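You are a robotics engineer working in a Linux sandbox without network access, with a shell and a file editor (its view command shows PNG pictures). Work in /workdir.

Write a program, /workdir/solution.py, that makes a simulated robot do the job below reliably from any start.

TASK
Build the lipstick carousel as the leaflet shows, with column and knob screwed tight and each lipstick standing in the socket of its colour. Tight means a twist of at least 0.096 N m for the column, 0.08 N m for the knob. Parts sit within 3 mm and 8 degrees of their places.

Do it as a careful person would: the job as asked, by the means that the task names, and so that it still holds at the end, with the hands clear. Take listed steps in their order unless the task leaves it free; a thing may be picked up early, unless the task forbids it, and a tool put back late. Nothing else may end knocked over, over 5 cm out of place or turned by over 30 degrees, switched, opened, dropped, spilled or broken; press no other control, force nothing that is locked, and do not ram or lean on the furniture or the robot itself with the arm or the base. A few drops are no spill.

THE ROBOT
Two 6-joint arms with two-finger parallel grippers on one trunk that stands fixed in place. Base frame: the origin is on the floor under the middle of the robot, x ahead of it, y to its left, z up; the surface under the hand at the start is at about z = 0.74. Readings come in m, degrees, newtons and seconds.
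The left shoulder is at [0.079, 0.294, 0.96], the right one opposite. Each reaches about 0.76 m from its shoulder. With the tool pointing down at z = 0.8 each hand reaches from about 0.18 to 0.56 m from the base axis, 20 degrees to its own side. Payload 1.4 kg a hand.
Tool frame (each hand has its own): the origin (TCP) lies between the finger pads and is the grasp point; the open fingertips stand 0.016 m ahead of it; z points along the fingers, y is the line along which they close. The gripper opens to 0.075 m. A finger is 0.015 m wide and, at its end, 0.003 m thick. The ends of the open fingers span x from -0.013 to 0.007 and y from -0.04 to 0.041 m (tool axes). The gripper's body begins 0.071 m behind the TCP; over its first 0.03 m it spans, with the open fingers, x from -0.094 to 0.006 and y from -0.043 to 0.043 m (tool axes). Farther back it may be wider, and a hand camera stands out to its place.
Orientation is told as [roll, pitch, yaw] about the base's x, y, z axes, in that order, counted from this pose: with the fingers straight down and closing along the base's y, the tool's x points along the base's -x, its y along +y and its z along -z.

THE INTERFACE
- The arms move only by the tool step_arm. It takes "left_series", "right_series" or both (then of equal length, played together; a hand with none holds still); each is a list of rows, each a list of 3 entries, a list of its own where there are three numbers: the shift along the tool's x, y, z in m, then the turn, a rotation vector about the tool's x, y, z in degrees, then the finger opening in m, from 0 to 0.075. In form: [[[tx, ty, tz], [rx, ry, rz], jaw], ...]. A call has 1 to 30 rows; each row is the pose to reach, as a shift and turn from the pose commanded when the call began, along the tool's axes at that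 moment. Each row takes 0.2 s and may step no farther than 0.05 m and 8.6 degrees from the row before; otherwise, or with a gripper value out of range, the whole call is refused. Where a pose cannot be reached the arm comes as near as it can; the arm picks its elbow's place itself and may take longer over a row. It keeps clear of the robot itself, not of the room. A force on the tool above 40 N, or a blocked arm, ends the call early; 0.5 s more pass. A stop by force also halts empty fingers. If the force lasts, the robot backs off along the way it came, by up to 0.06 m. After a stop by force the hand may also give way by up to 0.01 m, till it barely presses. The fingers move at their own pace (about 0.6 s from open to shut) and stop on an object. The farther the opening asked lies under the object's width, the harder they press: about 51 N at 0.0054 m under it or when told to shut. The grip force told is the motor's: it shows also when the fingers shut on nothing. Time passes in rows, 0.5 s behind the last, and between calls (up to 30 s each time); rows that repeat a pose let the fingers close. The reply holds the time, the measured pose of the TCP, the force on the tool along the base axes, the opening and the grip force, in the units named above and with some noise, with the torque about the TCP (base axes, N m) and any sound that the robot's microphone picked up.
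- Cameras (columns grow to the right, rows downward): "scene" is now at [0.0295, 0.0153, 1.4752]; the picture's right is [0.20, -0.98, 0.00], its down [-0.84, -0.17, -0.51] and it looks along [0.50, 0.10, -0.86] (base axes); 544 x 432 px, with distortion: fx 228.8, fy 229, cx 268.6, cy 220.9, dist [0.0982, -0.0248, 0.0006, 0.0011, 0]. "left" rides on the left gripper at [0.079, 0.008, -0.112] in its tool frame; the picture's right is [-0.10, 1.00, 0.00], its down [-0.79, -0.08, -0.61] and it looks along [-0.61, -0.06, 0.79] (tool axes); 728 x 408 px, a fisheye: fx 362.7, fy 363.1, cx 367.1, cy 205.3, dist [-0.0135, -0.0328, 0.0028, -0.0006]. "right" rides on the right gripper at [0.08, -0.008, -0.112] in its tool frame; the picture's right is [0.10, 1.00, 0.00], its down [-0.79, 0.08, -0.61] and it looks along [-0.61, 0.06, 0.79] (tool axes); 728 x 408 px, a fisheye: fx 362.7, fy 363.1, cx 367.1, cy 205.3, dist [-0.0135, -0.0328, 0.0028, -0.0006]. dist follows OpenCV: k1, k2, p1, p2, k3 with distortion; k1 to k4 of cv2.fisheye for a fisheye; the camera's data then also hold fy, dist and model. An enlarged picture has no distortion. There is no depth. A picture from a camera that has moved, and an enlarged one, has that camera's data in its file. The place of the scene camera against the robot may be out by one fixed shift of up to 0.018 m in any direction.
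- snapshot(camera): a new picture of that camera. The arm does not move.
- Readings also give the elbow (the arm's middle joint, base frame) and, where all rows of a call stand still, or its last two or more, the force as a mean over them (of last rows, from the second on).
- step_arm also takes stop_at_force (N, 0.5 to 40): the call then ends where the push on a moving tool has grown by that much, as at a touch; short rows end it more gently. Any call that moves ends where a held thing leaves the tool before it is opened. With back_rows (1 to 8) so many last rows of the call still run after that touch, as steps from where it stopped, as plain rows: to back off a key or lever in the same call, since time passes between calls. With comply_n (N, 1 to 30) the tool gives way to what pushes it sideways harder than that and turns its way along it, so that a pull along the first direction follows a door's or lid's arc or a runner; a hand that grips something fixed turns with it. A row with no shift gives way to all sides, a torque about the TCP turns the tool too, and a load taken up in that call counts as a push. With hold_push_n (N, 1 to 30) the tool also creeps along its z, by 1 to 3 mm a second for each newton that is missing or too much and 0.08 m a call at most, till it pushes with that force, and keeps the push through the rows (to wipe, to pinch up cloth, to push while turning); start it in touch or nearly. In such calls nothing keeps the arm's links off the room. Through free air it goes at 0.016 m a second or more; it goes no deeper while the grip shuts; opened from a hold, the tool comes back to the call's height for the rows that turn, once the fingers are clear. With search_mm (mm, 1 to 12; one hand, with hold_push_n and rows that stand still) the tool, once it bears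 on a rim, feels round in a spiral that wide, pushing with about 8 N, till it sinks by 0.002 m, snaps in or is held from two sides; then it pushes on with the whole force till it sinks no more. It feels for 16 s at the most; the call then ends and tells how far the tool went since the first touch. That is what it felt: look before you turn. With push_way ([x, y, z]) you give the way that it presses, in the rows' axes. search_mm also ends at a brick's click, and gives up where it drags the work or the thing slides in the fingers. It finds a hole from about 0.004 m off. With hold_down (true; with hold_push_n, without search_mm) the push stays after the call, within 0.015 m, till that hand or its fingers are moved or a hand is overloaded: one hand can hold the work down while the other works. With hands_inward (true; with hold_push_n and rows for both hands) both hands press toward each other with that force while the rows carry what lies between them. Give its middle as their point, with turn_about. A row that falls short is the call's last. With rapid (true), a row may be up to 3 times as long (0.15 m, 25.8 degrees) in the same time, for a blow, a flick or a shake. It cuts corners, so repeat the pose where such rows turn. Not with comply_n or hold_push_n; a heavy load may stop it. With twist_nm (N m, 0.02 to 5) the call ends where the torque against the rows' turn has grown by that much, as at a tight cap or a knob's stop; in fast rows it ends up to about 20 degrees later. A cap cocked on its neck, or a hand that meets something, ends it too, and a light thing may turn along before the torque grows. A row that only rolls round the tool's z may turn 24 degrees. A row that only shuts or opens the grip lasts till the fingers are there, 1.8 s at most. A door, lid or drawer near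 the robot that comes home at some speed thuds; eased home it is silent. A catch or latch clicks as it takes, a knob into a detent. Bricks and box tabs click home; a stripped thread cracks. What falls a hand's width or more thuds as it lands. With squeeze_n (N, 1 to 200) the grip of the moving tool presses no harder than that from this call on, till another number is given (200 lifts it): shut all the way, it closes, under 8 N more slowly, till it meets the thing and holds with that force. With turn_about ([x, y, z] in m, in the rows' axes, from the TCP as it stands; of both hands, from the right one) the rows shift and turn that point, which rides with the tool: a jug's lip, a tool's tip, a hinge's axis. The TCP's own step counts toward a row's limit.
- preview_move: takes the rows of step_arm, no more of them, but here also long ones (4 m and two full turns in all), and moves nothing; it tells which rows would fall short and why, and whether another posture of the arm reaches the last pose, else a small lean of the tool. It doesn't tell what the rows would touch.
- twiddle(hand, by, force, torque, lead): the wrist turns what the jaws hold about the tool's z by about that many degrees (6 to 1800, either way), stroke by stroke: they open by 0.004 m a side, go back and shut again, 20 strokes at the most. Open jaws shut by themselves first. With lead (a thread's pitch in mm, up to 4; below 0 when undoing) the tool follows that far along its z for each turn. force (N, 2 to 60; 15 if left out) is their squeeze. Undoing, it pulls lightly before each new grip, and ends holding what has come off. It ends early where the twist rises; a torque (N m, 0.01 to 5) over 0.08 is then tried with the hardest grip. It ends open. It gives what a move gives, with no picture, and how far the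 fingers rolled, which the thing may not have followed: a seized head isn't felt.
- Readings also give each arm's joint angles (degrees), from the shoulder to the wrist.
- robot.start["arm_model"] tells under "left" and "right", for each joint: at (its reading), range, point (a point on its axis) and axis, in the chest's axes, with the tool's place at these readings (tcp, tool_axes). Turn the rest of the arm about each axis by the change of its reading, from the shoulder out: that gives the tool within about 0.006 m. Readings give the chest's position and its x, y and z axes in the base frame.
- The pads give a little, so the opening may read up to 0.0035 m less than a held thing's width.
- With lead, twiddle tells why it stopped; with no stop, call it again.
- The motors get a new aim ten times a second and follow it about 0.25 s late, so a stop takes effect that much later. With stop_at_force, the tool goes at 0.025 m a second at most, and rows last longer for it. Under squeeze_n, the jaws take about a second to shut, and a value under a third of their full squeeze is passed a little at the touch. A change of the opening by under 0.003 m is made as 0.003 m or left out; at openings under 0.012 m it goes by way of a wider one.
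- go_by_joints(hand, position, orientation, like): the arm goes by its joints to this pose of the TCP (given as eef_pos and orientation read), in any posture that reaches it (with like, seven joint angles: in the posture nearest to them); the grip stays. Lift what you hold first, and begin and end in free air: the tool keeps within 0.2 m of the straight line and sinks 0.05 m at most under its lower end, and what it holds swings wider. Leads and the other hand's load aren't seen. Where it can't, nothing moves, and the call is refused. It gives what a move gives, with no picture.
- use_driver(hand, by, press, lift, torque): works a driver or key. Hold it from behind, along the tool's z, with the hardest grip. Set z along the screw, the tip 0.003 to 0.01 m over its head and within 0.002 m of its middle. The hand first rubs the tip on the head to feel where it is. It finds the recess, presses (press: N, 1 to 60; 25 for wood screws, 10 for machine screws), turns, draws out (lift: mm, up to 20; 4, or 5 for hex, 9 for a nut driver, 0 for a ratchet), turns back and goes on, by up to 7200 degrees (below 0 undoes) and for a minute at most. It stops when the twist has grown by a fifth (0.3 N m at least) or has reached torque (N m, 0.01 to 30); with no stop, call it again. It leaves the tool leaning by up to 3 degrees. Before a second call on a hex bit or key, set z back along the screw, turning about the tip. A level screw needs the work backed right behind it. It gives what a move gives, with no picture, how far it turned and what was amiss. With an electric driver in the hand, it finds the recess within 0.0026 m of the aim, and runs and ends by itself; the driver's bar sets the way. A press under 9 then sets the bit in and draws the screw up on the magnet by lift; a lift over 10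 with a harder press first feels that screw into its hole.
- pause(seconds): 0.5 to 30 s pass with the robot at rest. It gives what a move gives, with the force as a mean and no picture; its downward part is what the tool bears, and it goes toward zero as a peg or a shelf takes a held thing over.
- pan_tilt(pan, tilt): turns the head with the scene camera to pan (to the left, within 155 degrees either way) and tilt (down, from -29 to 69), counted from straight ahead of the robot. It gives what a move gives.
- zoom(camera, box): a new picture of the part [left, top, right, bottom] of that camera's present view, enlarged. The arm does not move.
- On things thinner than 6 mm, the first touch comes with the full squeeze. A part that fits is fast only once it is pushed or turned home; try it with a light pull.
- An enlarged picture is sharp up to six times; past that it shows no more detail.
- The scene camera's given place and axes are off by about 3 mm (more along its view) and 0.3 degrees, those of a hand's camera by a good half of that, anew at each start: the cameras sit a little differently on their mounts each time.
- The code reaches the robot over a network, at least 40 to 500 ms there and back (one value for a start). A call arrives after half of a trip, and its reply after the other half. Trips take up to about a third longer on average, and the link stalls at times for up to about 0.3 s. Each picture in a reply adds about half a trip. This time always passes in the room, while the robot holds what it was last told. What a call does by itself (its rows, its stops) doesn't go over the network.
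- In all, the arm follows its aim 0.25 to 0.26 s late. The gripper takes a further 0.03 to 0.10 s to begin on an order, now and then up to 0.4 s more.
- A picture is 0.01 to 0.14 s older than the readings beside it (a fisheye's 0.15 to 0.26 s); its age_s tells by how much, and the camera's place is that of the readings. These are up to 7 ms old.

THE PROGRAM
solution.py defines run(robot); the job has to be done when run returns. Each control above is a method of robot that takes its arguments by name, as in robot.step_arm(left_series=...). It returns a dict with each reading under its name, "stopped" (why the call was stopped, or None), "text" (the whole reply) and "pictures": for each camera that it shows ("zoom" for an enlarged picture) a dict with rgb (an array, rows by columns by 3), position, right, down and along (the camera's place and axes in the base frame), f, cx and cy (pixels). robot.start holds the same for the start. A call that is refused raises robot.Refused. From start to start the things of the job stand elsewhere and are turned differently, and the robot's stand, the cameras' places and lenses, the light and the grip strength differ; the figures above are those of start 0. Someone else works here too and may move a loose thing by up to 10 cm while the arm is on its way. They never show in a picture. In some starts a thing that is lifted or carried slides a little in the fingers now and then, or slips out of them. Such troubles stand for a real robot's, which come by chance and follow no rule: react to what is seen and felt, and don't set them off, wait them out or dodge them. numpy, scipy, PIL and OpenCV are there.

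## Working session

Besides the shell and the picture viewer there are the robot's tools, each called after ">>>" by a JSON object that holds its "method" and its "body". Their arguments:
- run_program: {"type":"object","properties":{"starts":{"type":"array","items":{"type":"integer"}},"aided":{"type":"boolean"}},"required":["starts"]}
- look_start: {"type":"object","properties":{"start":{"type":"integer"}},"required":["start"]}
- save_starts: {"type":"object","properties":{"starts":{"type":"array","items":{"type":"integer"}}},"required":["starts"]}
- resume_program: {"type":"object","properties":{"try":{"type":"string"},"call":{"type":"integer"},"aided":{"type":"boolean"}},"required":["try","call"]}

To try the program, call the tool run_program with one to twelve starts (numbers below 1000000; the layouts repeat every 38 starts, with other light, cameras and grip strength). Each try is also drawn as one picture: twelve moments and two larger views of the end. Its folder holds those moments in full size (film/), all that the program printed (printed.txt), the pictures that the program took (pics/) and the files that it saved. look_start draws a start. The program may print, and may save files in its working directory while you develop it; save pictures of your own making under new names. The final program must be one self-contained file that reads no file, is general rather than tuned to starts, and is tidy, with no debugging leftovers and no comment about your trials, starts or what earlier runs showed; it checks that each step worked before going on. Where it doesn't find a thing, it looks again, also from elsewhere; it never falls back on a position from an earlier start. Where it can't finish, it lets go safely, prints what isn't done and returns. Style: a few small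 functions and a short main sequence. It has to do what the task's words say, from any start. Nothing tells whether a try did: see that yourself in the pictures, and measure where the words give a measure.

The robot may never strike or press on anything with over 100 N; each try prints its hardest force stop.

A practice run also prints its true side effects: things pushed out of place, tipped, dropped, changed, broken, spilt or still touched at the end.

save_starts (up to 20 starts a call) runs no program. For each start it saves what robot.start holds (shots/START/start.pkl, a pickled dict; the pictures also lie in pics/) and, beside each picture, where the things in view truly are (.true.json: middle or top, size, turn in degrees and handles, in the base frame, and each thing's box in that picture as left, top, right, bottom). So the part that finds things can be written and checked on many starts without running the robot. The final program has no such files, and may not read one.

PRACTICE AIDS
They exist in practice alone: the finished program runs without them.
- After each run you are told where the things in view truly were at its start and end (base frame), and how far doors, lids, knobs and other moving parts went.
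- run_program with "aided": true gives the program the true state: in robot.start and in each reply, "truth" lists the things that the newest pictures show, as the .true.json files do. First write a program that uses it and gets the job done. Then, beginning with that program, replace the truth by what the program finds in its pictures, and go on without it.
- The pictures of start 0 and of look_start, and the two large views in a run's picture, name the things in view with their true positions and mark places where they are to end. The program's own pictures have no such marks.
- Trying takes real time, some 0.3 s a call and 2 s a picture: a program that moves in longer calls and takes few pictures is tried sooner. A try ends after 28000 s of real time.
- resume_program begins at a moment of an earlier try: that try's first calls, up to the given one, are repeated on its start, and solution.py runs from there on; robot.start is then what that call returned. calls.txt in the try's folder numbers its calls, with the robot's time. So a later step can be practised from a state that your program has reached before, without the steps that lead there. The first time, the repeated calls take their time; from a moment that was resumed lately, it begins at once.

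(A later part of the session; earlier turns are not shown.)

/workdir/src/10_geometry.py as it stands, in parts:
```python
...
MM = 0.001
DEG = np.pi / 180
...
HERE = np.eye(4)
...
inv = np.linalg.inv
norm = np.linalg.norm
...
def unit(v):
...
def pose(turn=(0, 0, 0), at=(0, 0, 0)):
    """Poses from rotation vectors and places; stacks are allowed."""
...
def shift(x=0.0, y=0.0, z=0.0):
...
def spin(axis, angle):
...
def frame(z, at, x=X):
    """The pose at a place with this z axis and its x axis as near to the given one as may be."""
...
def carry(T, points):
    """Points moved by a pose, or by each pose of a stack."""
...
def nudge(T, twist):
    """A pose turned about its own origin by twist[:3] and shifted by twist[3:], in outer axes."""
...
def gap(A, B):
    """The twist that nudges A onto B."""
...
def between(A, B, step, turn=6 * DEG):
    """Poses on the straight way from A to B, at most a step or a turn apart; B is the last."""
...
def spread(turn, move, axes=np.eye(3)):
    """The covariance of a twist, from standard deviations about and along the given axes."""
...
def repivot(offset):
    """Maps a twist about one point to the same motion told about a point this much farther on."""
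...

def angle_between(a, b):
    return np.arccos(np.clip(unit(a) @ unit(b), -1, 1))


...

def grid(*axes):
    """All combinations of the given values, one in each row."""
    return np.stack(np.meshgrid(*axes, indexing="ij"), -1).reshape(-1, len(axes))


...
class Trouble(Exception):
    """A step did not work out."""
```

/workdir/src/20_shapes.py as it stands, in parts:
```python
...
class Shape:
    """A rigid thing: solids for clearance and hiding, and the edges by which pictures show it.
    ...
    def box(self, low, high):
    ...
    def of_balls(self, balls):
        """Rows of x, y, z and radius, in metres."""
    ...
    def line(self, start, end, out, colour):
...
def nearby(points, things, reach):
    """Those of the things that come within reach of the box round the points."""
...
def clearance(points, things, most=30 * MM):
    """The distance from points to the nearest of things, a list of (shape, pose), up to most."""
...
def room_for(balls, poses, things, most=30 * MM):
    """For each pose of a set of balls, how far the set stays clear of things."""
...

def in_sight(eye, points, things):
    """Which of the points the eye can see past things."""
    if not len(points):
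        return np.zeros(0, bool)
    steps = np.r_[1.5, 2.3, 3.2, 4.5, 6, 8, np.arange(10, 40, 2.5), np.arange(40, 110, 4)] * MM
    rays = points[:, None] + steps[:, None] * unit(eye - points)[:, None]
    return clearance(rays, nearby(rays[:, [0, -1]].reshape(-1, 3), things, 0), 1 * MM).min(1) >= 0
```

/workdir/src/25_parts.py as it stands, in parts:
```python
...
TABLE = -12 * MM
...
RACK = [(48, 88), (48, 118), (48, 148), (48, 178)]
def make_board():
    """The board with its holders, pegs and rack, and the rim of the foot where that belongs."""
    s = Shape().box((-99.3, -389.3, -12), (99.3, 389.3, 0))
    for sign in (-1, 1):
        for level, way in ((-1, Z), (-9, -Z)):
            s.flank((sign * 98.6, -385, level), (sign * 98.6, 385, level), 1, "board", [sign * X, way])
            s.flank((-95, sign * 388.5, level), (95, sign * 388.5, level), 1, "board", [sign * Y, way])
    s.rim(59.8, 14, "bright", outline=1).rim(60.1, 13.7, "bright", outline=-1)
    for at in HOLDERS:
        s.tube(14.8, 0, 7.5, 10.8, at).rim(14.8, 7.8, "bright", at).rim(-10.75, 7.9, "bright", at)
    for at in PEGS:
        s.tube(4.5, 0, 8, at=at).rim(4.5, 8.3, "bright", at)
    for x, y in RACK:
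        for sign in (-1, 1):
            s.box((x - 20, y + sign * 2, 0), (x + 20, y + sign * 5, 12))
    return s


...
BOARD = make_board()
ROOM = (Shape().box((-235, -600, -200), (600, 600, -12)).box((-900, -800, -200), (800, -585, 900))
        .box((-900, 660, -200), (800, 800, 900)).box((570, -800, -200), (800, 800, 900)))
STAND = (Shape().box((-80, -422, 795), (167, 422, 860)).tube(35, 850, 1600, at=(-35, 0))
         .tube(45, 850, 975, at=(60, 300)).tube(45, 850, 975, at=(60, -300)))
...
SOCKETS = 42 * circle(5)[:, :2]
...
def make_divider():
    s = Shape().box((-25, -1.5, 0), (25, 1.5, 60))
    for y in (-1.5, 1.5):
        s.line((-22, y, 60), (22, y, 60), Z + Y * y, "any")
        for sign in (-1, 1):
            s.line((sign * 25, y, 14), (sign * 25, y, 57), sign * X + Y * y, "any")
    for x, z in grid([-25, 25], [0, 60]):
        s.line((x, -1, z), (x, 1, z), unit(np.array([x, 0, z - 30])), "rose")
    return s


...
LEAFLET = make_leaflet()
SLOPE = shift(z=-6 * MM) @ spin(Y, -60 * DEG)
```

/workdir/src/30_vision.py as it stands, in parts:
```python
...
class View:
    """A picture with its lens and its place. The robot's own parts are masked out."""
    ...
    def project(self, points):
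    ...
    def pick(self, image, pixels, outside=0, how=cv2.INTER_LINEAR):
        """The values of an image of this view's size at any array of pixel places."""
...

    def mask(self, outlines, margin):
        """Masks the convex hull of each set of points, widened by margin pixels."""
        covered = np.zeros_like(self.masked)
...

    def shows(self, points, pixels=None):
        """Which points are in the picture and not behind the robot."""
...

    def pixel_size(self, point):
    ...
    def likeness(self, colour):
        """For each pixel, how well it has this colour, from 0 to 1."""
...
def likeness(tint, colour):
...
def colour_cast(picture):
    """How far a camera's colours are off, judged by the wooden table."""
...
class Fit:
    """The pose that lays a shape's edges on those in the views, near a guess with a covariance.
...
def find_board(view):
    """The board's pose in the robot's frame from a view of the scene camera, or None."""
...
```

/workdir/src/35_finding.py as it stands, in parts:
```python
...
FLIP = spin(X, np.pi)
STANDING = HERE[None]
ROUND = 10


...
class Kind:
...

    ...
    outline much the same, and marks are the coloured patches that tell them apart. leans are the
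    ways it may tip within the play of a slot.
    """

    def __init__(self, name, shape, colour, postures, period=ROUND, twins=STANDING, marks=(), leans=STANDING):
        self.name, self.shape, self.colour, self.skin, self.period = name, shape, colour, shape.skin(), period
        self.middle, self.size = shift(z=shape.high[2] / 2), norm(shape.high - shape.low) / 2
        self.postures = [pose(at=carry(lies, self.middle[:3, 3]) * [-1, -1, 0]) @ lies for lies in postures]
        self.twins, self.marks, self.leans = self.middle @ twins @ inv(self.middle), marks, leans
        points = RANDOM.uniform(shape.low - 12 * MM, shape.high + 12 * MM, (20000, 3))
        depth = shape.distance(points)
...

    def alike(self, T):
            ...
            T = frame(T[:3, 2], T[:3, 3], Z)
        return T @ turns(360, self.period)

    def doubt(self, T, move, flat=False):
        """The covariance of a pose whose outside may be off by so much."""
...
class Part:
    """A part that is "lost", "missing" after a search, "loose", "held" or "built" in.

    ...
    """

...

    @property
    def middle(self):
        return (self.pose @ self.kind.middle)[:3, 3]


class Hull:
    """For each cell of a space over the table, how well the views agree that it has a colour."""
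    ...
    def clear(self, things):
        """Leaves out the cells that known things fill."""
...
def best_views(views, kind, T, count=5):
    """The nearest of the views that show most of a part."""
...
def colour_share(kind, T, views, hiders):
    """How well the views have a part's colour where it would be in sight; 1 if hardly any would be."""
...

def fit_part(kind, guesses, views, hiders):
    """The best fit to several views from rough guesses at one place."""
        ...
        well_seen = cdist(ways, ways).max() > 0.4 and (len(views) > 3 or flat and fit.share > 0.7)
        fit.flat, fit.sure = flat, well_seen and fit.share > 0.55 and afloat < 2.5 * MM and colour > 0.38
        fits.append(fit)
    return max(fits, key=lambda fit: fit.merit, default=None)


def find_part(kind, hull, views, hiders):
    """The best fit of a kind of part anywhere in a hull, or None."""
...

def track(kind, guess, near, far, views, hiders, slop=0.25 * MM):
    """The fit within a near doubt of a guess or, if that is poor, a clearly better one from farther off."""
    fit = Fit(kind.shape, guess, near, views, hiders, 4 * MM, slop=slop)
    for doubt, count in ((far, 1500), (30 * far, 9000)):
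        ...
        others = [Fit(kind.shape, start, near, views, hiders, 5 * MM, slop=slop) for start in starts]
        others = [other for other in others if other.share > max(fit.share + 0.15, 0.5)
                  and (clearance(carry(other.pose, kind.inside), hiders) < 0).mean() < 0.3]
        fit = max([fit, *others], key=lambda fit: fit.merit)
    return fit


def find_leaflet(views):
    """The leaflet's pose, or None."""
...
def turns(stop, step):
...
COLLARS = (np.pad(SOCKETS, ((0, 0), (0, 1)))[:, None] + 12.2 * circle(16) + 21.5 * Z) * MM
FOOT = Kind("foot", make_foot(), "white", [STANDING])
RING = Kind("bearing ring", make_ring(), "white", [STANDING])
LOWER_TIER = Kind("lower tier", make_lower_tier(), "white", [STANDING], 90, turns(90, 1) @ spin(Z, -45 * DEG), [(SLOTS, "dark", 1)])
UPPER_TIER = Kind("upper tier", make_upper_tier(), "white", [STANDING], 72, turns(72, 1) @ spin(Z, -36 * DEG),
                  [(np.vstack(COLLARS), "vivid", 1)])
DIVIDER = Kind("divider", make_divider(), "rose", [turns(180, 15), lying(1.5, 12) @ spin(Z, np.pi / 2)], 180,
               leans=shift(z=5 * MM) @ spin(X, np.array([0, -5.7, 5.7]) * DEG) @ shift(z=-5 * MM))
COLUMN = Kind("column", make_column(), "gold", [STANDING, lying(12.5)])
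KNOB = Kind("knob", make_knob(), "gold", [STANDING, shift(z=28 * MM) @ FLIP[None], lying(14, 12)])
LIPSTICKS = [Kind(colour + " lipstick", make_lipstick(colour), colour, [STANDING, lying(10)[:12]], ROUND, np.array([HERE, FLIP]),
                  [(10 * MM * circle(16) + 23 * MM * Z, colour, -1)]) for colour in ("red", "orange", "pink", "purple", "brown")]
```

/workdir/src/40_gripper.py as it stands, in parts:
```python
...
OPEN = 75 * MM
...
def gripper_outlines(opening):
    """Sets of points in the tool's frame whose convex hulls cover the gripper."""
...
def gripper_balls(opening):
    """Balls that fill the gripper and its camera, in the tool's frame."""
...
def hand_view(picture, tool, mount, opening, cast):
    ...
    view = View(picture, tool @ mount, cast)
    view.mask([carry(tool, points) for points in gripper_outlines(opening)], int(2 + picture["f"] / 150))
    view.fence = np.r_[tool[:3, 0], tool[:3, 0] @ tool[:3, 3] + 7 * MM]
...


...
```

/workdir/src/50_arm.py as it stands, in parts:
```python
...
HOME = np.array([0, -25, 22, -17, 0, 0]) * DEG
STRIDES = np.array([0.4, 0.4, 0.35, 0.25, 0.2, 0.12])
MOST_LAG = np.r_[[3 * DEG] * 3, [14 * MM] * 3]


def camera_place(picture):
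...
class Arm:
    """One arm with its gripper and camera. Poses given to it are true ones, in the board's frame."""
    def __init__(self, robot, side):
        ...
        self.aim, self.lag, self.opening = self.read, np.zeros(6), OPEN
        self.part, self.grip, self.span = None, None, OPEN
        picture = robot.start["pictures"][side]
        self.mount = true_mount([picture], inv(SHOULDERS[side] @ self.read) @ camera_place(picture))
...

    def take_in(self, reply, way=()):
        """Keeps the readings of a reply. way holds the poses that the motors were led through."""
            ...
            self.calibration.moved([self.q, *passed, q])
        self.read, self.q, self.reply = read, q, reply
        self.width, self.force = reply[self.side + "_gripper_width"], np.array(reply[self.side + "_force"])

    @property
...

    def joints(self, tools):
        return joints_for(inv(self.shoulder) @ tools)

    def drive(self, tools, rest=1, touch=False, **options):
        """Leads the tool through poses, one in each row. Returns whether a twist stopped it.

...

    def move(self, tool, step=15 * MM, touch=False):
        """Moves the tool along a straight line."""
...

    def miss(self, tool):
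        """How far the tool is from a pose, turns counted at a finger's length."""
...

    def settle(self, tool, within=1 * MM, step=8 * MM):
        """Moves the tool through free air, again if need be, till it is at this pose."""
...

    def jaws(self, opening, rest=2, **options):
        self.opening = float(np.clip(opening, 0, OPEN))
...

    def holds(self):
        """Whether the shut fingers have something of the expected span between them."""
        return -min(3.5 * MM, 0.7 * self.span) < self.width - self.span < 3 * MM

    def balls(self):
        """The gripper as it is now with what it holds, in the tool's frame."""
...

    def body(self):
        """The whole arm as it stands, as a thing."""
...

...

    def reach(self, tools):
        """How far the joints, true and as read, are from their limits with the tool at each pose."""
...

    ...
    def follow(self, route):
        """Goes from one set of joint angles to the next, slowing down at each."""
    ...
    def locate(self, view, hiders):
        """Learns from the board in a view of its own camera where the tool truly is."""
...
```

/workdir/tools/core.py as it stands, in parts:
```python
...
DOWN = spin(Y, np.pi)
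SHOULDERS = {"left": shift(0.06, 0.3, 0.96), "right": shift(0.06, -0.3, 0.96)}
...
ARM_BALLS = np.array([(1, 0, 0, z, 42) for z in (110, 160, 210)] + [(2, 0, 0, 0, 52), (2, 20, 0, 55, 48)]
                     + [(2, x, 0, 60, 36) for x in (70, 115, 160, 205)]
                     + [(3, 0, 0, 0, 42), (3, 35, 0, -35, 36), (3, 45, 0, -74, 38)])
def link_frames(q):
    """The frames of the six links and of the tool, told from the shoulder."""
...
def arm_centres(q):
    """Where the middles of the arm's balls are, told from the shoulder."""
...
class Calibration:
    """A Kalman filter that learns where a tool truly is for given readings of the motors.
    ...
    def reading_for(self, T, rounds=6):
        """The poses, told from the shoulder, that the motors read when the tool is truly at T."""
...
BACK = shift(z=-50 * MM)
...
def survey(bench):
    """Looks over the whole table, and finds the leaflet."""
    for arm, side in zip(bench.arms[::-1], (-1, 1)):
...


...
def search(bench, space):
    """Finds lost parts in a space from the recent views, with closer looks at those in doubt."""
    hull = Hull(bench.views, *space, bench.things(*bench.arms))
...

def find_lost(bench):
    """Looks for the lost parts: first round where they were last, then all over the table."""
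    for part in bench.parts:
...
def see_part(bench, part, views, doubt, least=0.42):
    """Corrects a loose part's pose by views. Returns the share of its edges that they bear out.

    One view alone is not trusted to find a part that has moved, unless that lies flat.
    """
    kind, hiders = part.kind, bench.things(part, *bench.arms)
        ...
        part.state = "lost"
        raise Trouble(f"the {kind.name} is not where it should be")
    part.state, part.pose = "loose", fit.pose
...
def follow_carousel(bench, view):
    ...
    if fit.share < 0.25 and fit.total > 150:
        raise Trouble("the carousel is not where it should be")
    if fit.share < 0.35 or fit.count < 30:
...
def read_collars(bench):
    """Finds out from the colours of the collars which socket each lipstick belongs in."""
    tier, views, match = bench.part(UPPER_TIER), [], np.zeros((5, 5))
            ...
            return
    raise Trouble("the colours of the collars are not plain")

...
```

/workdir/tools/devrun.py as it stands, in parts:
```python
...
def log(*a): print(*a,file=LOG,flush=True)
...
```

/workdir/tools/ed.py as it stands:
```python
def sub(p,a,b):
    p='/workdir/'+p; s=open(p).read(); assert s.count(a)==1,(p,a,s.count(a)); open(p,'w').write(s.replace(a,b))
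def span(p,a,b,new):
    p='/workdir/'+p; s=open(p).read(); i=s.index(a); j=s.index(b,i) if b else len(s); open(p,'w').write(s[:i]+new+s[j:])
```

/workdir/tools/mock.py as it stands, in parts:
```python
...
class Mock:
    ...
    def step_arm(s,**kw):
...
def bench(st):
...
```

```bash
cd /workdir; export PYTHONPATH=$PYTHONPATH:/workdir/tools OMP_NUM_THREADS=1; cp -r src src_028
python - <<'E'
from ed import *
# geometry
span('src/10_geometry.py','def angle_between','def grid','')
# shapes
span('src/20_shapes.py','def in_sight',None,'''RAY = np.r_[1.5, 2.3, 3.2, 4.5, 6, 8, np.arange(10, 40, 2.5), np.geomspace(40, 400, 45)] * MM


def in_sight(eye, points, things):
    """Which of the points the eye can see past things."""
    if not len(points):
        return np.zeros(0, bool)
    steps = np.minimum(RAY, norm(eye - points, axis=1)[:, None])
    rays = points[:, None] + steps[..., None] * unit(eye - points)[:, None]
    width = np.maximum(steps - 40 * MM, 0) / 100
    return (clearance(rays, nearby(rays[:, [0, -1]].reshape(-1, 3), things, 0), width + 1 * MM) >= width).all(1)
''')
sub('src/25_parts.py','''        s.line((-22, y, 60), (22, y, 60), Z + Y * y, "any")
        for sign in (-1, 1):
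            s.line((sign * 25, y, 14), (sign * 25, y, 57), sign * X + Y * y, "any")
''','''        for sign in (-1, 1):
            s.line((-22, y, 30 + sign * 30), (22, y, 30 + sign * 30), sign * Z + Y * y, "any")
            s.line((sign * 25, y, 3), (sign * 25, y, 57), sign * X + Y * y, "any")
''')
# vision
span('src/30_vision.py','    def mask(self','    def shows','''    def mask(self, outlines, margin, state=2):
        """Masks the convex hull of each set of points, widened by margin pixels.

        Where the state is only 1, what lies before the view's fence still shows.
        """
        covered = np.zeros_like(self.masked)
        for points in outlines:
            if ((points - self.place[:3, 3]) @ self.place[:3, 2]).max() > 0:
                hull = cv2.convexHull(np.clip(self.project(points), -9999, 9999).round().astype(np.int32))
                cv2.fillConvexPoly(covered, hull, state)
                cv2.polylines(covered, [hull], True, state, 2 * margin + 1)
        self.masked = np.maximum(self.masked, covered)

''')
sub('src/40_gripper.py','int(2 + picture["f"] / 150))','int(2 + picture["f"] / 150), 1)')
# finding
sub('src/35_finding.py','''    ways it may tip within the play of a slot.
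    """

    def __init__(self, name, shape, colour, postures, period=ROUND, twins=STANDING, marks=(), leans=STANDING):
''','''    ways it may tip within the play of a slot, and ends the ways up that it may be used.
    """

    def __init__(self, name, shape, colour, postures, period=ROUND, twins=STANDING, marks=(), leans=STANDING,
                 ends=STANDING):
''')
sub('src/35_finding.py','''        self.twins, self.marks, self.leans = self.middle @ twins @ inv(self.middle), marks, leans
''','''        self.twins, self.ends = (self.middle @ some @ inv(self.middle) for some in (twins, ends))
        self.marks, self.leans = marks, leans
''')
sub('src/35_finding.py','''        return T @ turns(360, self.period)
''','''        return np.concatenate(T @ self.ends[:, None] @ turns(360, self.period))
''')
sub('src/35_finding.py','''        fit.flat, fit.sure = flat, well_seen and fit.share > 0.55 and afloat < 2.5 * MM and colour > 0.38
''','''        plausible = afloat < 2.5 * MM and colour > 0.38 and not overlaps(kind, fit.pose, hiders)
        fit.flat, fit.sure = flat, well_seen and plausible and fit.share > 0.55
''')
sub('src/35_finding.py','''def fit_part(''','''def overlaps(kind, T, things):
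    return (clearance(carry(T, kind.inside), things) < 0.5 * MM).mean() > 0.35


def fit_part(''')
sub('src/35_finding.py','''        others = [other for other in others if other.share > max(fit.share + 0.15, 0.5)
                  and (clearance(carry(other.pose, kind.inside), hiders) < 0).mean() < 0.3]
''','''        others = [other for other in others
                  if other.share > max(fit.share + 0.15, 0.5) and not overlaps(kind, other.pose, hiders)]
''')
sub('src/35_finding.py','''np.array([0, -5.7, 5.7]) * DEG) @ shift(z=-5 * MM))''','''np.array([0, -5.7, 5.7]) * DEG) @ shift(z=-5 * MM), ends=BOTH_WAYS)''')
sub('src/35_finding.py','ROUND, np.array([HERE, FLIP]),','ROUND, BOTH_WAYS,')
sub('src/35_finding.py','STANDING = HERE[None]\n','STANDING = HERE[None]\nBOTH_WAYS = np.array([HERE, FLIP])\n')
# arm
sub('src/50_arm.py','MOST_LAG = np.r_[[3 * DEG] * 3, [14 * MM] * 3]\n','MOST_LAG = np.r_[[1.2 * DEG] * 3, [14 * MM] * 3]\nAPART = 20 * MM\n')
sub('src/50_arm.py','self.part, self.grip, self.span = None, None, OPEN\n','self.part, self.grip, self.span, self.fellow = None, None, OPEN, None\n')
sub('src/50_arm.py','''        self.read, self.q, self.reply = read, q, reply
        self.width, self.force = reply[self.side + "_gripper_width"], np.array(reply[self.side + "_force"])
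''','''        self.read, self.q = read, q
        self.width, self.twist = reply[self.side + "_gripper_width"], reply[self.side + "_torque"][2]
''')
span('src/50_arm.py','    def drive(','    def move(','''    def drive(self, tools, rest=1, touch=False):
        """Leads the tool through poses, one in each row.

        It aims off by as much as the motors lagged behind after the last move without touch.
        """
        aims = nudge(self.calibration.reading_for(np.array([*tools, *[tools[-1]] * rest])), self.lag)
        while len(aims):
            aims = np.concatenate([between(a, b, 45 * MM, 8 * DEG) for a, b in zip([self.aim, *aims], aims)])
            batch = np.array_split(aims, -(-len(aims) // 30))[0]
            self.play(batch)
            aims = aims[len(batch):]
        if not touch:
            self.lag = np.clip(gap(self.read, self.aim), -MOST_LAG, MOST_LAG)
            self.aim = nudge(self.read, self.lag)

    def play(self, aims):
        """One call with a row for each aim. Where the arm falls short, its aim is where it got to."""
        rows = [[twist[3:].tolist(), (twist[:3] / DEG).tolist(), float(self.opening)]
                for twist in gap(HERE, inv(self.aim) @ aims)]
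        reply = self.robot.step_arm(**{self.side + "_series": rows})
        self.take_in(reply, () if reply["stopped"] else nudge(aims, -self.lag))
        if reply["stopped"]:
            self.aim = self.read
            raise Trouble(f"the {self.side} arm was {reply['stopped']}")
        self.aim = nudge(self.read, self.lag) if "out of reach" in reply["text"] else aims[-1]
        if self.part and not self.holds():
            raise Trouble(f"the {self.part.kind.name} has left the fingers")

''')
span('src/50_arm.py','    def settle(','    def jaws(','''    def settle(self, tool, within, step=8 * MM):
        """Moves the tool through free air, again if need be, till it is at this pose."""
        for _ in range(3):
            if self.miss(tool) > within:
                self.move(tool, step)
        if self.miss(tool) > within + 3 * MM:
            raise Trouble(f"the {self.side} hand does not get to its place")

''')
span('src/50_arm.py','    def holds(','    def balls(','''    def holds(self):
        """Whether the fingers are shut on something."""
        return self.opening == 0 and self.width > 0.9 * MM

''')
span('src/50_arm.py','    def body(','    def reach(','''    def all_balls(self, tool, hand):
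        """The balls of the links and of a hand, in the board's frame, with the tool at a pose."""
        centres = np.vstack([carry(self.shoulder, arm_centres(self.joints(tool))), carry(tool, hand[:, :3])])
        return np.column_stack([centres, np.r_[ARM_BALLS[:, 4] * MM, hand[:, 3]]])

    def body(self, tool, hand):
        """The whole arm as a thing, with the margin that the robot keeps between its arms."""
        return Shape().of_balls(self.all_balls(tool, hand) + [0, 0, 0, APART]), HERE

    def outlines(self):
        """Sets of points whose convex hulls cover the arm as it stands."""
        balls, ways = self.all_balls(self.tool, gripper_balls(self.width)), unit(grid(*[[-1, 0, 1]] * 3))
        return ([carry(self.tool, points) for points in gripper_outlines(self.width)]
                + [ball[:3] + 1.15 * ball[3] * ways for ball in balls if ball[3] > 16 * MM])

    def room(self, tools, things, balls, most=30 * MM):
        """How far arm and balls stay clear of things, and of the other arm's place of rest, at each pose."""
        things = [*things, self.fellow]
        centres, radii = carry(self.shoulder, arm_centres(self.joints(tools))), ARM_BALLS[:, 4] * MM
        links = (clearance(centres, things, most + radii) - radii).min(-1)
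        camera = carry(tools, self.mount[:3, 3] - 10 * MM * Z)[..., None, :]
        itself = (norm(centres[..., :7, :] - camera, axis=-1) - radii[:7]).min(-1) - 28 * MM
        return np.minimum(np.minimum(links, itself), room_for(balls, tools, things, most))

''')
sub('src/50_arm.py','''    def joints(self, tools):''','''    @property
    def home(self):
        return self.shoulder @ link_frames(HOME)[-1]

    def joints(self, tools):''')
E
cat > src/60_bench.py <<'E'
# ---------------------------------------------------------------- the work place

LOW_SPACE = (Shape().box((-235, -560, -200), (300, 560, 95)), HERE)
UNKNOWN_LEAFLET = (Shape().box((0, -400, -300), (300, 400, 0)), shift(0.115) @ SLOPE)


class Bench:
    """The robot at its table, and what it knows of the things there."""

    def __init__(self, robot):
        self.robot, self.arms = robot, [Arm(robot, "left"), Arm(robot, "right")]
        self.leaflet, self.views, self.sockets = UNKNOWN_LEAFLET, [], {}
        self.parts = [Part(kind) for kind in [DIVIDER] * 4 + LIPSTICKS + [LOWER_TIER, UPPER_TIER, COLUMN, KNOB, RING]]
        self.parts.append(Part(FOOT, "built", HERE))
        self.stand_at(HERE)

    def part(self, kind):
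        return next(part for part in self.parts if part.kind is kind)

    def parts_that_are(self, *states):
        return [part for part in self.parts if part.state in states]

    def other(self, arm):
        return self.arms[arm is self.arms[0]]

    def things(self, *but):
        """All that stands still and that an arm has to keep clear of."""
        parts = [(part.kind.shape, part.pose) for part in self.parts_that_are("loose", "built") if part not in but]
        return [(BOARD, HERE), (ROOM, HERE), (STAND, self.base), self.leaflet, *parts]

    def hiders(self, *but):
        """All that may hide something in a view, where the arms are masked."""
        held = [(arm.part.kind.shape, arm.held) for arm in self.arms if arm.part not in (None, *but)]
        return self.things(*but) + held

    def stand_at(self, base):
        self.base = base
        for arm in self.arms:
            arm.shoulder = base @ SHOULDERS[arm.side]
        for arm in self.arms:
            self.other(arm).fellow = arm.body(arm.home, gripper_balls(OPEN))

    def scene_view(self, reply):
        """The scene camera's view in a reply, placed as it is told, with the robot masked out."""
        picture = reply["pictures"]["scene"]
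        view = View(picture, self.base @ camera_place(picture), colour_cast(picture))
        for arm in self.arms:
            view.mask(arm.outlines(), 3)
        view.mask([carry(self.base, grid([-0.08, 0.175], np.linspace(-0.43, 0.43, 5), [0.86]))], 0)
        return view

    def find_own_place(self):
        """Finds the board with the scene camera, then with each hand's camera."""
        board = find_board(self.scene_view(self.robot.start))
        for arm in self.arms:
            arm.follow([arm.q, HOME])
        for pan in (0, 30, -15):
            if board is None:
                self.arms[0].follow([self.arms[0].q, HOME + [pan * DEG, 0, 0, 0, 0, 0]])
                if "head pan, tilt" in self.robot.start:
                    self.robot.pan_tilt(pan=pan, tilt=55)
                board = find_board(self.scene_view(self.robot.snapshot(camera="scene")))
        if board is None:
            raise Trouble("the board is not to be seen")
        self.stand_at(inv(frame(Z, board[:3, 3], board[:3, 0])))
        for arm in self.arms:
            arm.calibration = Calibration(arm.shoulder)
        offsets = []
        for arm in self.arms:
            self.calibrate(arm)
            offsets.append((arm.tool - arm.shoulder @ arm.read)[:3, 3])
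        self.stand_at(pose(at=0.8 * np.mean(offsets, 0)) @ self.base)

    def calibrate(self, arm):
        """Learns where an arm truly is from two looks at the foot that agree."""
        seen = []
        for _ in range(6):
            seen.append(self.look_at([0, -0.04, 0], [arm], 0.33, self.views[-2:]).located)
            if seen[-2:] == [True, True]:
                return
            if seen[-2:] == [True, False]:
                arm.calibration = Calibration(arm.shoulder)
        raise Trouble(f"the {arm.side} camera does not find the board")

    def route(self, arm, tool):
        """A clear way to a pose, high if it can be, or None."""
        other = self.other(arm)
        things = self.things() + [other.body(other.tool, other.balls())]
        for shunned, margin in (([LOW_SPACE], 22 * MM), ([], 22 * MM), ([], 12 * MM), ([], 5 * MM)):
            route = arm.route(tool, things, shunned, margin) if arm.reach(tool[None]) > -1 * DEG else None
            if route is not None:
                return route
        return None

    def go(self, arm, tool):
        route = self.route(arm, tool)
        if route is None:
            raise Trouble(f"there is no clear way for the {arm.side} arm")
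        arm.follow(route)

    def park(self, arm):
        """Brings an empty hand to its place of rest."""
        if not arm.part:
            if np.abs(arm.q - HOME).max() > 8 * DEG:
                self.go(arm, arm.home)
            arm.opening = OPEN

    def travel(self, arm, tool):
        """Like go; for more than a short way the other arm makes room first."""
        if arm.miss(tool) > 20 * MM:
            self.park(self.other(arm))
        self.go(arm, tool)

    def look(self, arm):
        """A view of a hand's camera, placed by the board if that is in it.

        Loose parts that it should show and does not are lost.
        """
        view = arm.picture()
        view.mask(self.other(arm).outlines(), 2)
        view.arm, view.located = arm, arm.locate(view, self.hiders()[2:])
        self.views = self.views[-23:] + [view]
        for part in [] if self.parts_that_are("lost", "missing") else self.parts_that_are("loose"):
            near = view.pixel_size(part.middle) < 1.1 * MM
            if near and colour_share(part.kind, part.pose, [view], self.hiders(part)) < 0.12:
                part.state = "lost"
        return view

    def outlooks(self, arm, target, distance, busy=()):
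        """Poses of the tool that point its camera at a place from about this distance and that are
        clear of busy things too, the ways from the place to the camera, and the merits of the poses."""
        around, steep, farther = grid(np.arange(24) * 15 * DEG, np.arange(10, 66, 9) * DEG, [1, 1.2, 1.45]).T
        tools = pose(at=target) @ spin(Z, around) @ DOWN @ spin(Y, 26 * DEG - steep)
        tools = tools @ pose(at=np.outer(-distance * farther, spin(Y, -26 * DEG)[:3, 2]) - arm.mount[:3, 3])
        good = arm.reach(tools) > 2 * DEG
        good[good] = arm.room(tools[good], [*self.things(), LOW_SPACE, *busy], arm.balls()) > 25 * MM
        tools = tools[good]
        merits = 4 * (1 - farther[good]) - norm((arm.joints(tools) - arm.q) * STRIDES, axis=1)
        return tools, unit(carry(tools, arm.mount[:3, 3]) - target), merits

    def look_at(self, target, arms=None, distance=0.27, earlier=()):
        """Takes a look at a place from a new side, with the one of the arms that suits best."""
        options = []
        for arm in arms or self.arms:
            tools, ways, merits = self.outlooks(arm, target, distance)
            sight = clearance(target + ways[:, None] * np.linspace(0.05, 0.2, 12)[:, None], self.things()).min(1)
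            merits += 10 * sight - np.abs(np.arccos(ways[:, 2]) - 28 * DEG)
            for view in earlier:
                merits -= np.exp(-(norm(ways - unit(view.place[:3, 3] - target), axis=1) / 0.4) ** 2)
            options += [(merit, arm, tool) for merit, tool in zip(merits, tools)]
        if not options:
            raise Trouble("there is no outlook on that place")
        _, arm, tool = max(options, key=lambda option: option[0])
        self.travel(arm, tool)
        return self.look(arm)

    def watch(self, arm, sink):
        """A list with the other arm's view from the side of what an arm holds, if there is one to be had.

        The other arm leaves room for the first to sink so far and to draw back.
        """
        other, low = self.other(arm), shift(z=-sink) @ arm.tool
        busy = [arm.body(tool, arm.balls()) for tool in (arm.tool, low, low @ BACK)]
        tools, ways, merits = self.outlooks(other, arm.held[:3, 3], 0.28, busy)
        points = carry(arm.held, arm.part.kind.inside[:25])
        hiders = [*self.things(), (Shape().of_balls(gripper_balls(arm.width)), arm.tool)]
        shown = np.array([in_sight(eye, points, hiders).mean() for eye in carry(tools, other.mount[:3, 3])])
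        merits += np.log(shown + 0.05) + 2 * np.abs(ways @ arm.tool[:3, 1])
        for tool in tools[np.argsort(-merits)[:2]]:
            route = self.route(other, tool)
            if route is not None:
                other.follow(route)
                return [self.look(other)]
        return []
E
cat > src/65_search.py <<'E'
# ---------------------------------------------------------------- keeping track of the parts

TABLE_SPACE = np.array([(-0.23, -0.54, TABLE), (0.33, 0.54, 0.076)])
SURVEY = [(-0.12, 0), (-0.12, 0.18), (-0.12, 0.36), (0.12, 0.36), (0.12, 0.18)]


def survey(bench):
    """Looks over the whole table, and finds the leaflet."""
    for arm, side in zip(bench.arms[::-1], (-1, 1)):
        for x, y in SURVEY:
            with contextlib.suppress(Trouble):
                bench.look_at([x if y else side * x, side * y, 0], [arm], 0.29)
    leaflet = find_leaflet(bench.views) if bench.leaflet is UNKNOWN_LEAFLET else None
    if leaflet is not None:
        bench.leaflet = LEAFLET, leaflet


def space_round(place, reach):
    return np.clip(place + np.outer([-1, 1], [reach, reach, 1]), TABLE_SPACE[0], TABLE_SPACE[1] + 0.11 * Z)


def best_fit(bench, part, hull):
    """Where the recent views show a part best. It is sought first where it was, and a divider in the rack."""
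    kind, hiders = part.kind, bench.things()
    slots = [shift(x * MM, y * MM) for x, y in RACK if kind is DIVIDER]
    slots = [T for T in slots if clearance(carry(T, [[0, 0, 0.04]]), hiders) > 5 * MM]
    usual = [(part.pose, part.flat, [])] * (part.pose is not None)
    usual += [(T, True, [(kind.shape, U) for U in slots if U is not T]) for T in slots]
    for T, flat, neighbours in usual:
        fit = fit_part(kind, [(lean, flat) for lean in T @ kind.leans], bench.views, hiders + neighbours)
        if fit and fit.sure and (fit.share > 0.7 or T is not part.pose):
            return fit
    return find_part(kind, hull, bench.views, hiders)


def search(bench, space):
    """Finds lost parts in a space from the recent views, with closer looks at those in doubt."""
    hull = Hull(bench.views, *space, bench.things())
    for looks in (0, 3):
        for part in bench.parts_that_are("lost"):
            fit = best_fit(bench, part, hull)
            for _ in range(looks):
                if fit and not fit.sure and fit.share > 0.2:
                    middle = (fit.pose @ part.kind.middle)[:3, 3]
                    bench.look_at(middle, None, 0.22, best_views(bench.views, part.kind, fit.pose))
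                    near = Hull(bench.views, *space_round(middle, 0.04 + part.kind.size), bench.things())
                    fit = best_fit(bench, part, near)
            if fit and fit.sure:
                part.state, part.pose, part.flat = "loose", fit.pose, fit.flat
                hull.clear([(part.kind.shape, part.pose)])


def search_round(bench, part):
    """Looks for a part round where it was last, and sees to the parts that it may have moved there."""
    bench.views, place = [], part.middle * [1, 1, 0]
    for _ in range(3):
        bench.look_at(place, None, 0.3, bench.views)
    search(bench, space_round(place, 0.13 + part.kind.size))
    for other in bench.parts_that_are("loose") if part.state == "loose" else ():
        if other is not part and norm(other.middle - part.middle) < 0.04 + part.kind.size + other.kind.size:
            with contextlib.suppress(Trouble):
                see_part(bench, other, best_views(bench.views, other.kind, other.pose), 1.5 * MM)


def find_lost(bench):
    """Looks for the lost parts: first round where they were last, then all over the table."""
    sought = []
    for part in bench.parts * 2:
        if part.state == "lost" and part.pose is not None and part not in sought:
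            sought.append(part)
            search_round(bench, part)
    for _ in range(2):
        if bench.parts_that_are("lost"):
            bench.views = []
            survey(bench)
            search(bench, TABLE_SPACE)
    for part in bench.parts_that_are("lost"):
        part.state = "missing"


def see_part(bench, part, views, doubt, least=0.42):
    """Corrects a loose part's pose by views. Returns the share of its edges that they bear out.

    One view alone is not trusted to find a part that has moved, unless that lies flat.
    """
    if not views:
        return 0
    kind, hiders, slop = part.kind, bench.hiders(part), slop_for(views)
    near, far = (kind.doubt(part.pose, move, part.flat) for move in (doubt, 7 * MM))
    fit = max((Fit(kind.shape, T, near, views, hiders, 4 * MM, slop=slop) for T in part.pose @ kind.leans),
              key=lambda fit: fit.merit)
    if fit.share < (0.6 if part.flat else 0.45) and (part.flat or len(views) > 1):
        fit = track(kind, fit.pose, near, far, views, hiders)
    if fit.share < least:
        part.state = "lost"
        raise Trouble(f"the {kind.name} is not where it should be")
    part.state, part.pose = "loose", fit.pose
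    return fit.share


def see_grip(bench, arm, views):
    """Corrects the grip by views of the held part, which may have turned and slid in the fingers."""
    tool, held = arm.tool, arm.held
    to_part = repivot((held - tool)[:3, 3])
    near, far = (to_part @ spread([stiff, turn, stiff], [move, move / 8, move], tool[:3, :3]) @ to_part.T
                 for stiff, turn, move in ((0.7 * DEG, 1.5 * DEG, 0.8 * MM), (0.3 * DEG, 8 * DEG, 4 * MM)))
    fit = track(arm.part.kind, held, near + spread(0, 0.4 * MM), far, views, bench.things())
    arm.grip = inv(fit.pose) @ tool


def follow_carousel(bench, views):
    """Corrects the built parts by views: the foot may slide, and the tiers may turn."""
    built = bench.parts_that_are("built")
    plates = [part for part in built if part.kind in (FOOT, LOWER_TIER, UPPER_TIER)]
    plate = max(plates, key=lambda part: part.middle[2])
    near, far = (spread([0.15 * DEG, 0.15 * DEG, 2 * DEG], [move, move, height])
                 for move, height in ((1.5 * MM, 0.8 * MM), (8 * MM, 0.1 * MM)))
    fit = track(plate.kind, plate.pose, near, far, views, bench.hiders(plate))
    if fit.share < 0.25 and fit.total > 150 * len(views):
        raise Trouble("the carousel is not where it should be")
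    if fit.share < 0.35 or fit.count < 30:
        return False
    change = frame(Z, [*fit.pose[:2, 3], plate.pose[2, 3]], fit.pose[:3, 0]) @ inv(plate.pose)
    level, slide = plate.pose[2, 3], pose(at=(change @ plate.pose - plate.pose)[:3, 3])
    for part in built:
        part.pose = (change if part.pose[2, 3] >= level else slide) @ part.pose
    return True


def read_collars(bench):
    """Finds out from the colours of the collars which socket each lipstick belongs in."""
    tier, views, match = bench.part(UPPER_TIER), [], np.zeros((5, 5))
    for _ in range(5):
        view = bench.look_at(tier.middle, None, 0.2, views)
        views.append(view)
        if follow_carousel(bench, [view]):
            for socket, collar in enumerate(carry(tier.pose, COLLARS.reshape(-1, 3)).reshape(COLLARS.shape)):
                shown = view.shows(collar) & in_sight(view.place[:3, 3], collar + 1 * MM * Z, bench.things(tier))
                pixels = view.project(collar)[shown]
                match[socket] += [view.pick(view.likeness(kind.colour), pixels).sum() / len(collar) for kind in LIPSTICKS]
        sockets = linear_sum_assignment(-np.log(match.T + 0.01))[1]
        plain = (match.argmax(1)[sockets] == range(5)) & (match[sockets, range(5)] > 0.3)
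        if len(views) > 1 and plain.sum() >= 4:
            bench.sockets = dict(zip(LIPSTICKS, SOCKETS[sockets] * MM))
            return
    raise Trouble("the colours of the collars are not plain")
E
python - <<'E'
from ed import *
sub('src/35_finding.py','''def track(kind, guess, near, far, views, hiders, slop=0.25 * MM):
    """The fit within a near doubt of a guess or, if that is poor, a clearly better one from farther off."""
''','''def slop_for(views):
    """By how much a shape's edges may miss those in so many views, which do not quite agree."""
    return (0.2 if len(views) == 1 else 0.33) * MM


def track(kind, guess, near, far, views, hiders):
    """The fit within a near doubt of a guess or, if that is poor, a clearly better one from farther off."""
    slop = slop_for(views)
''')
E
```

```text
(no output)
```

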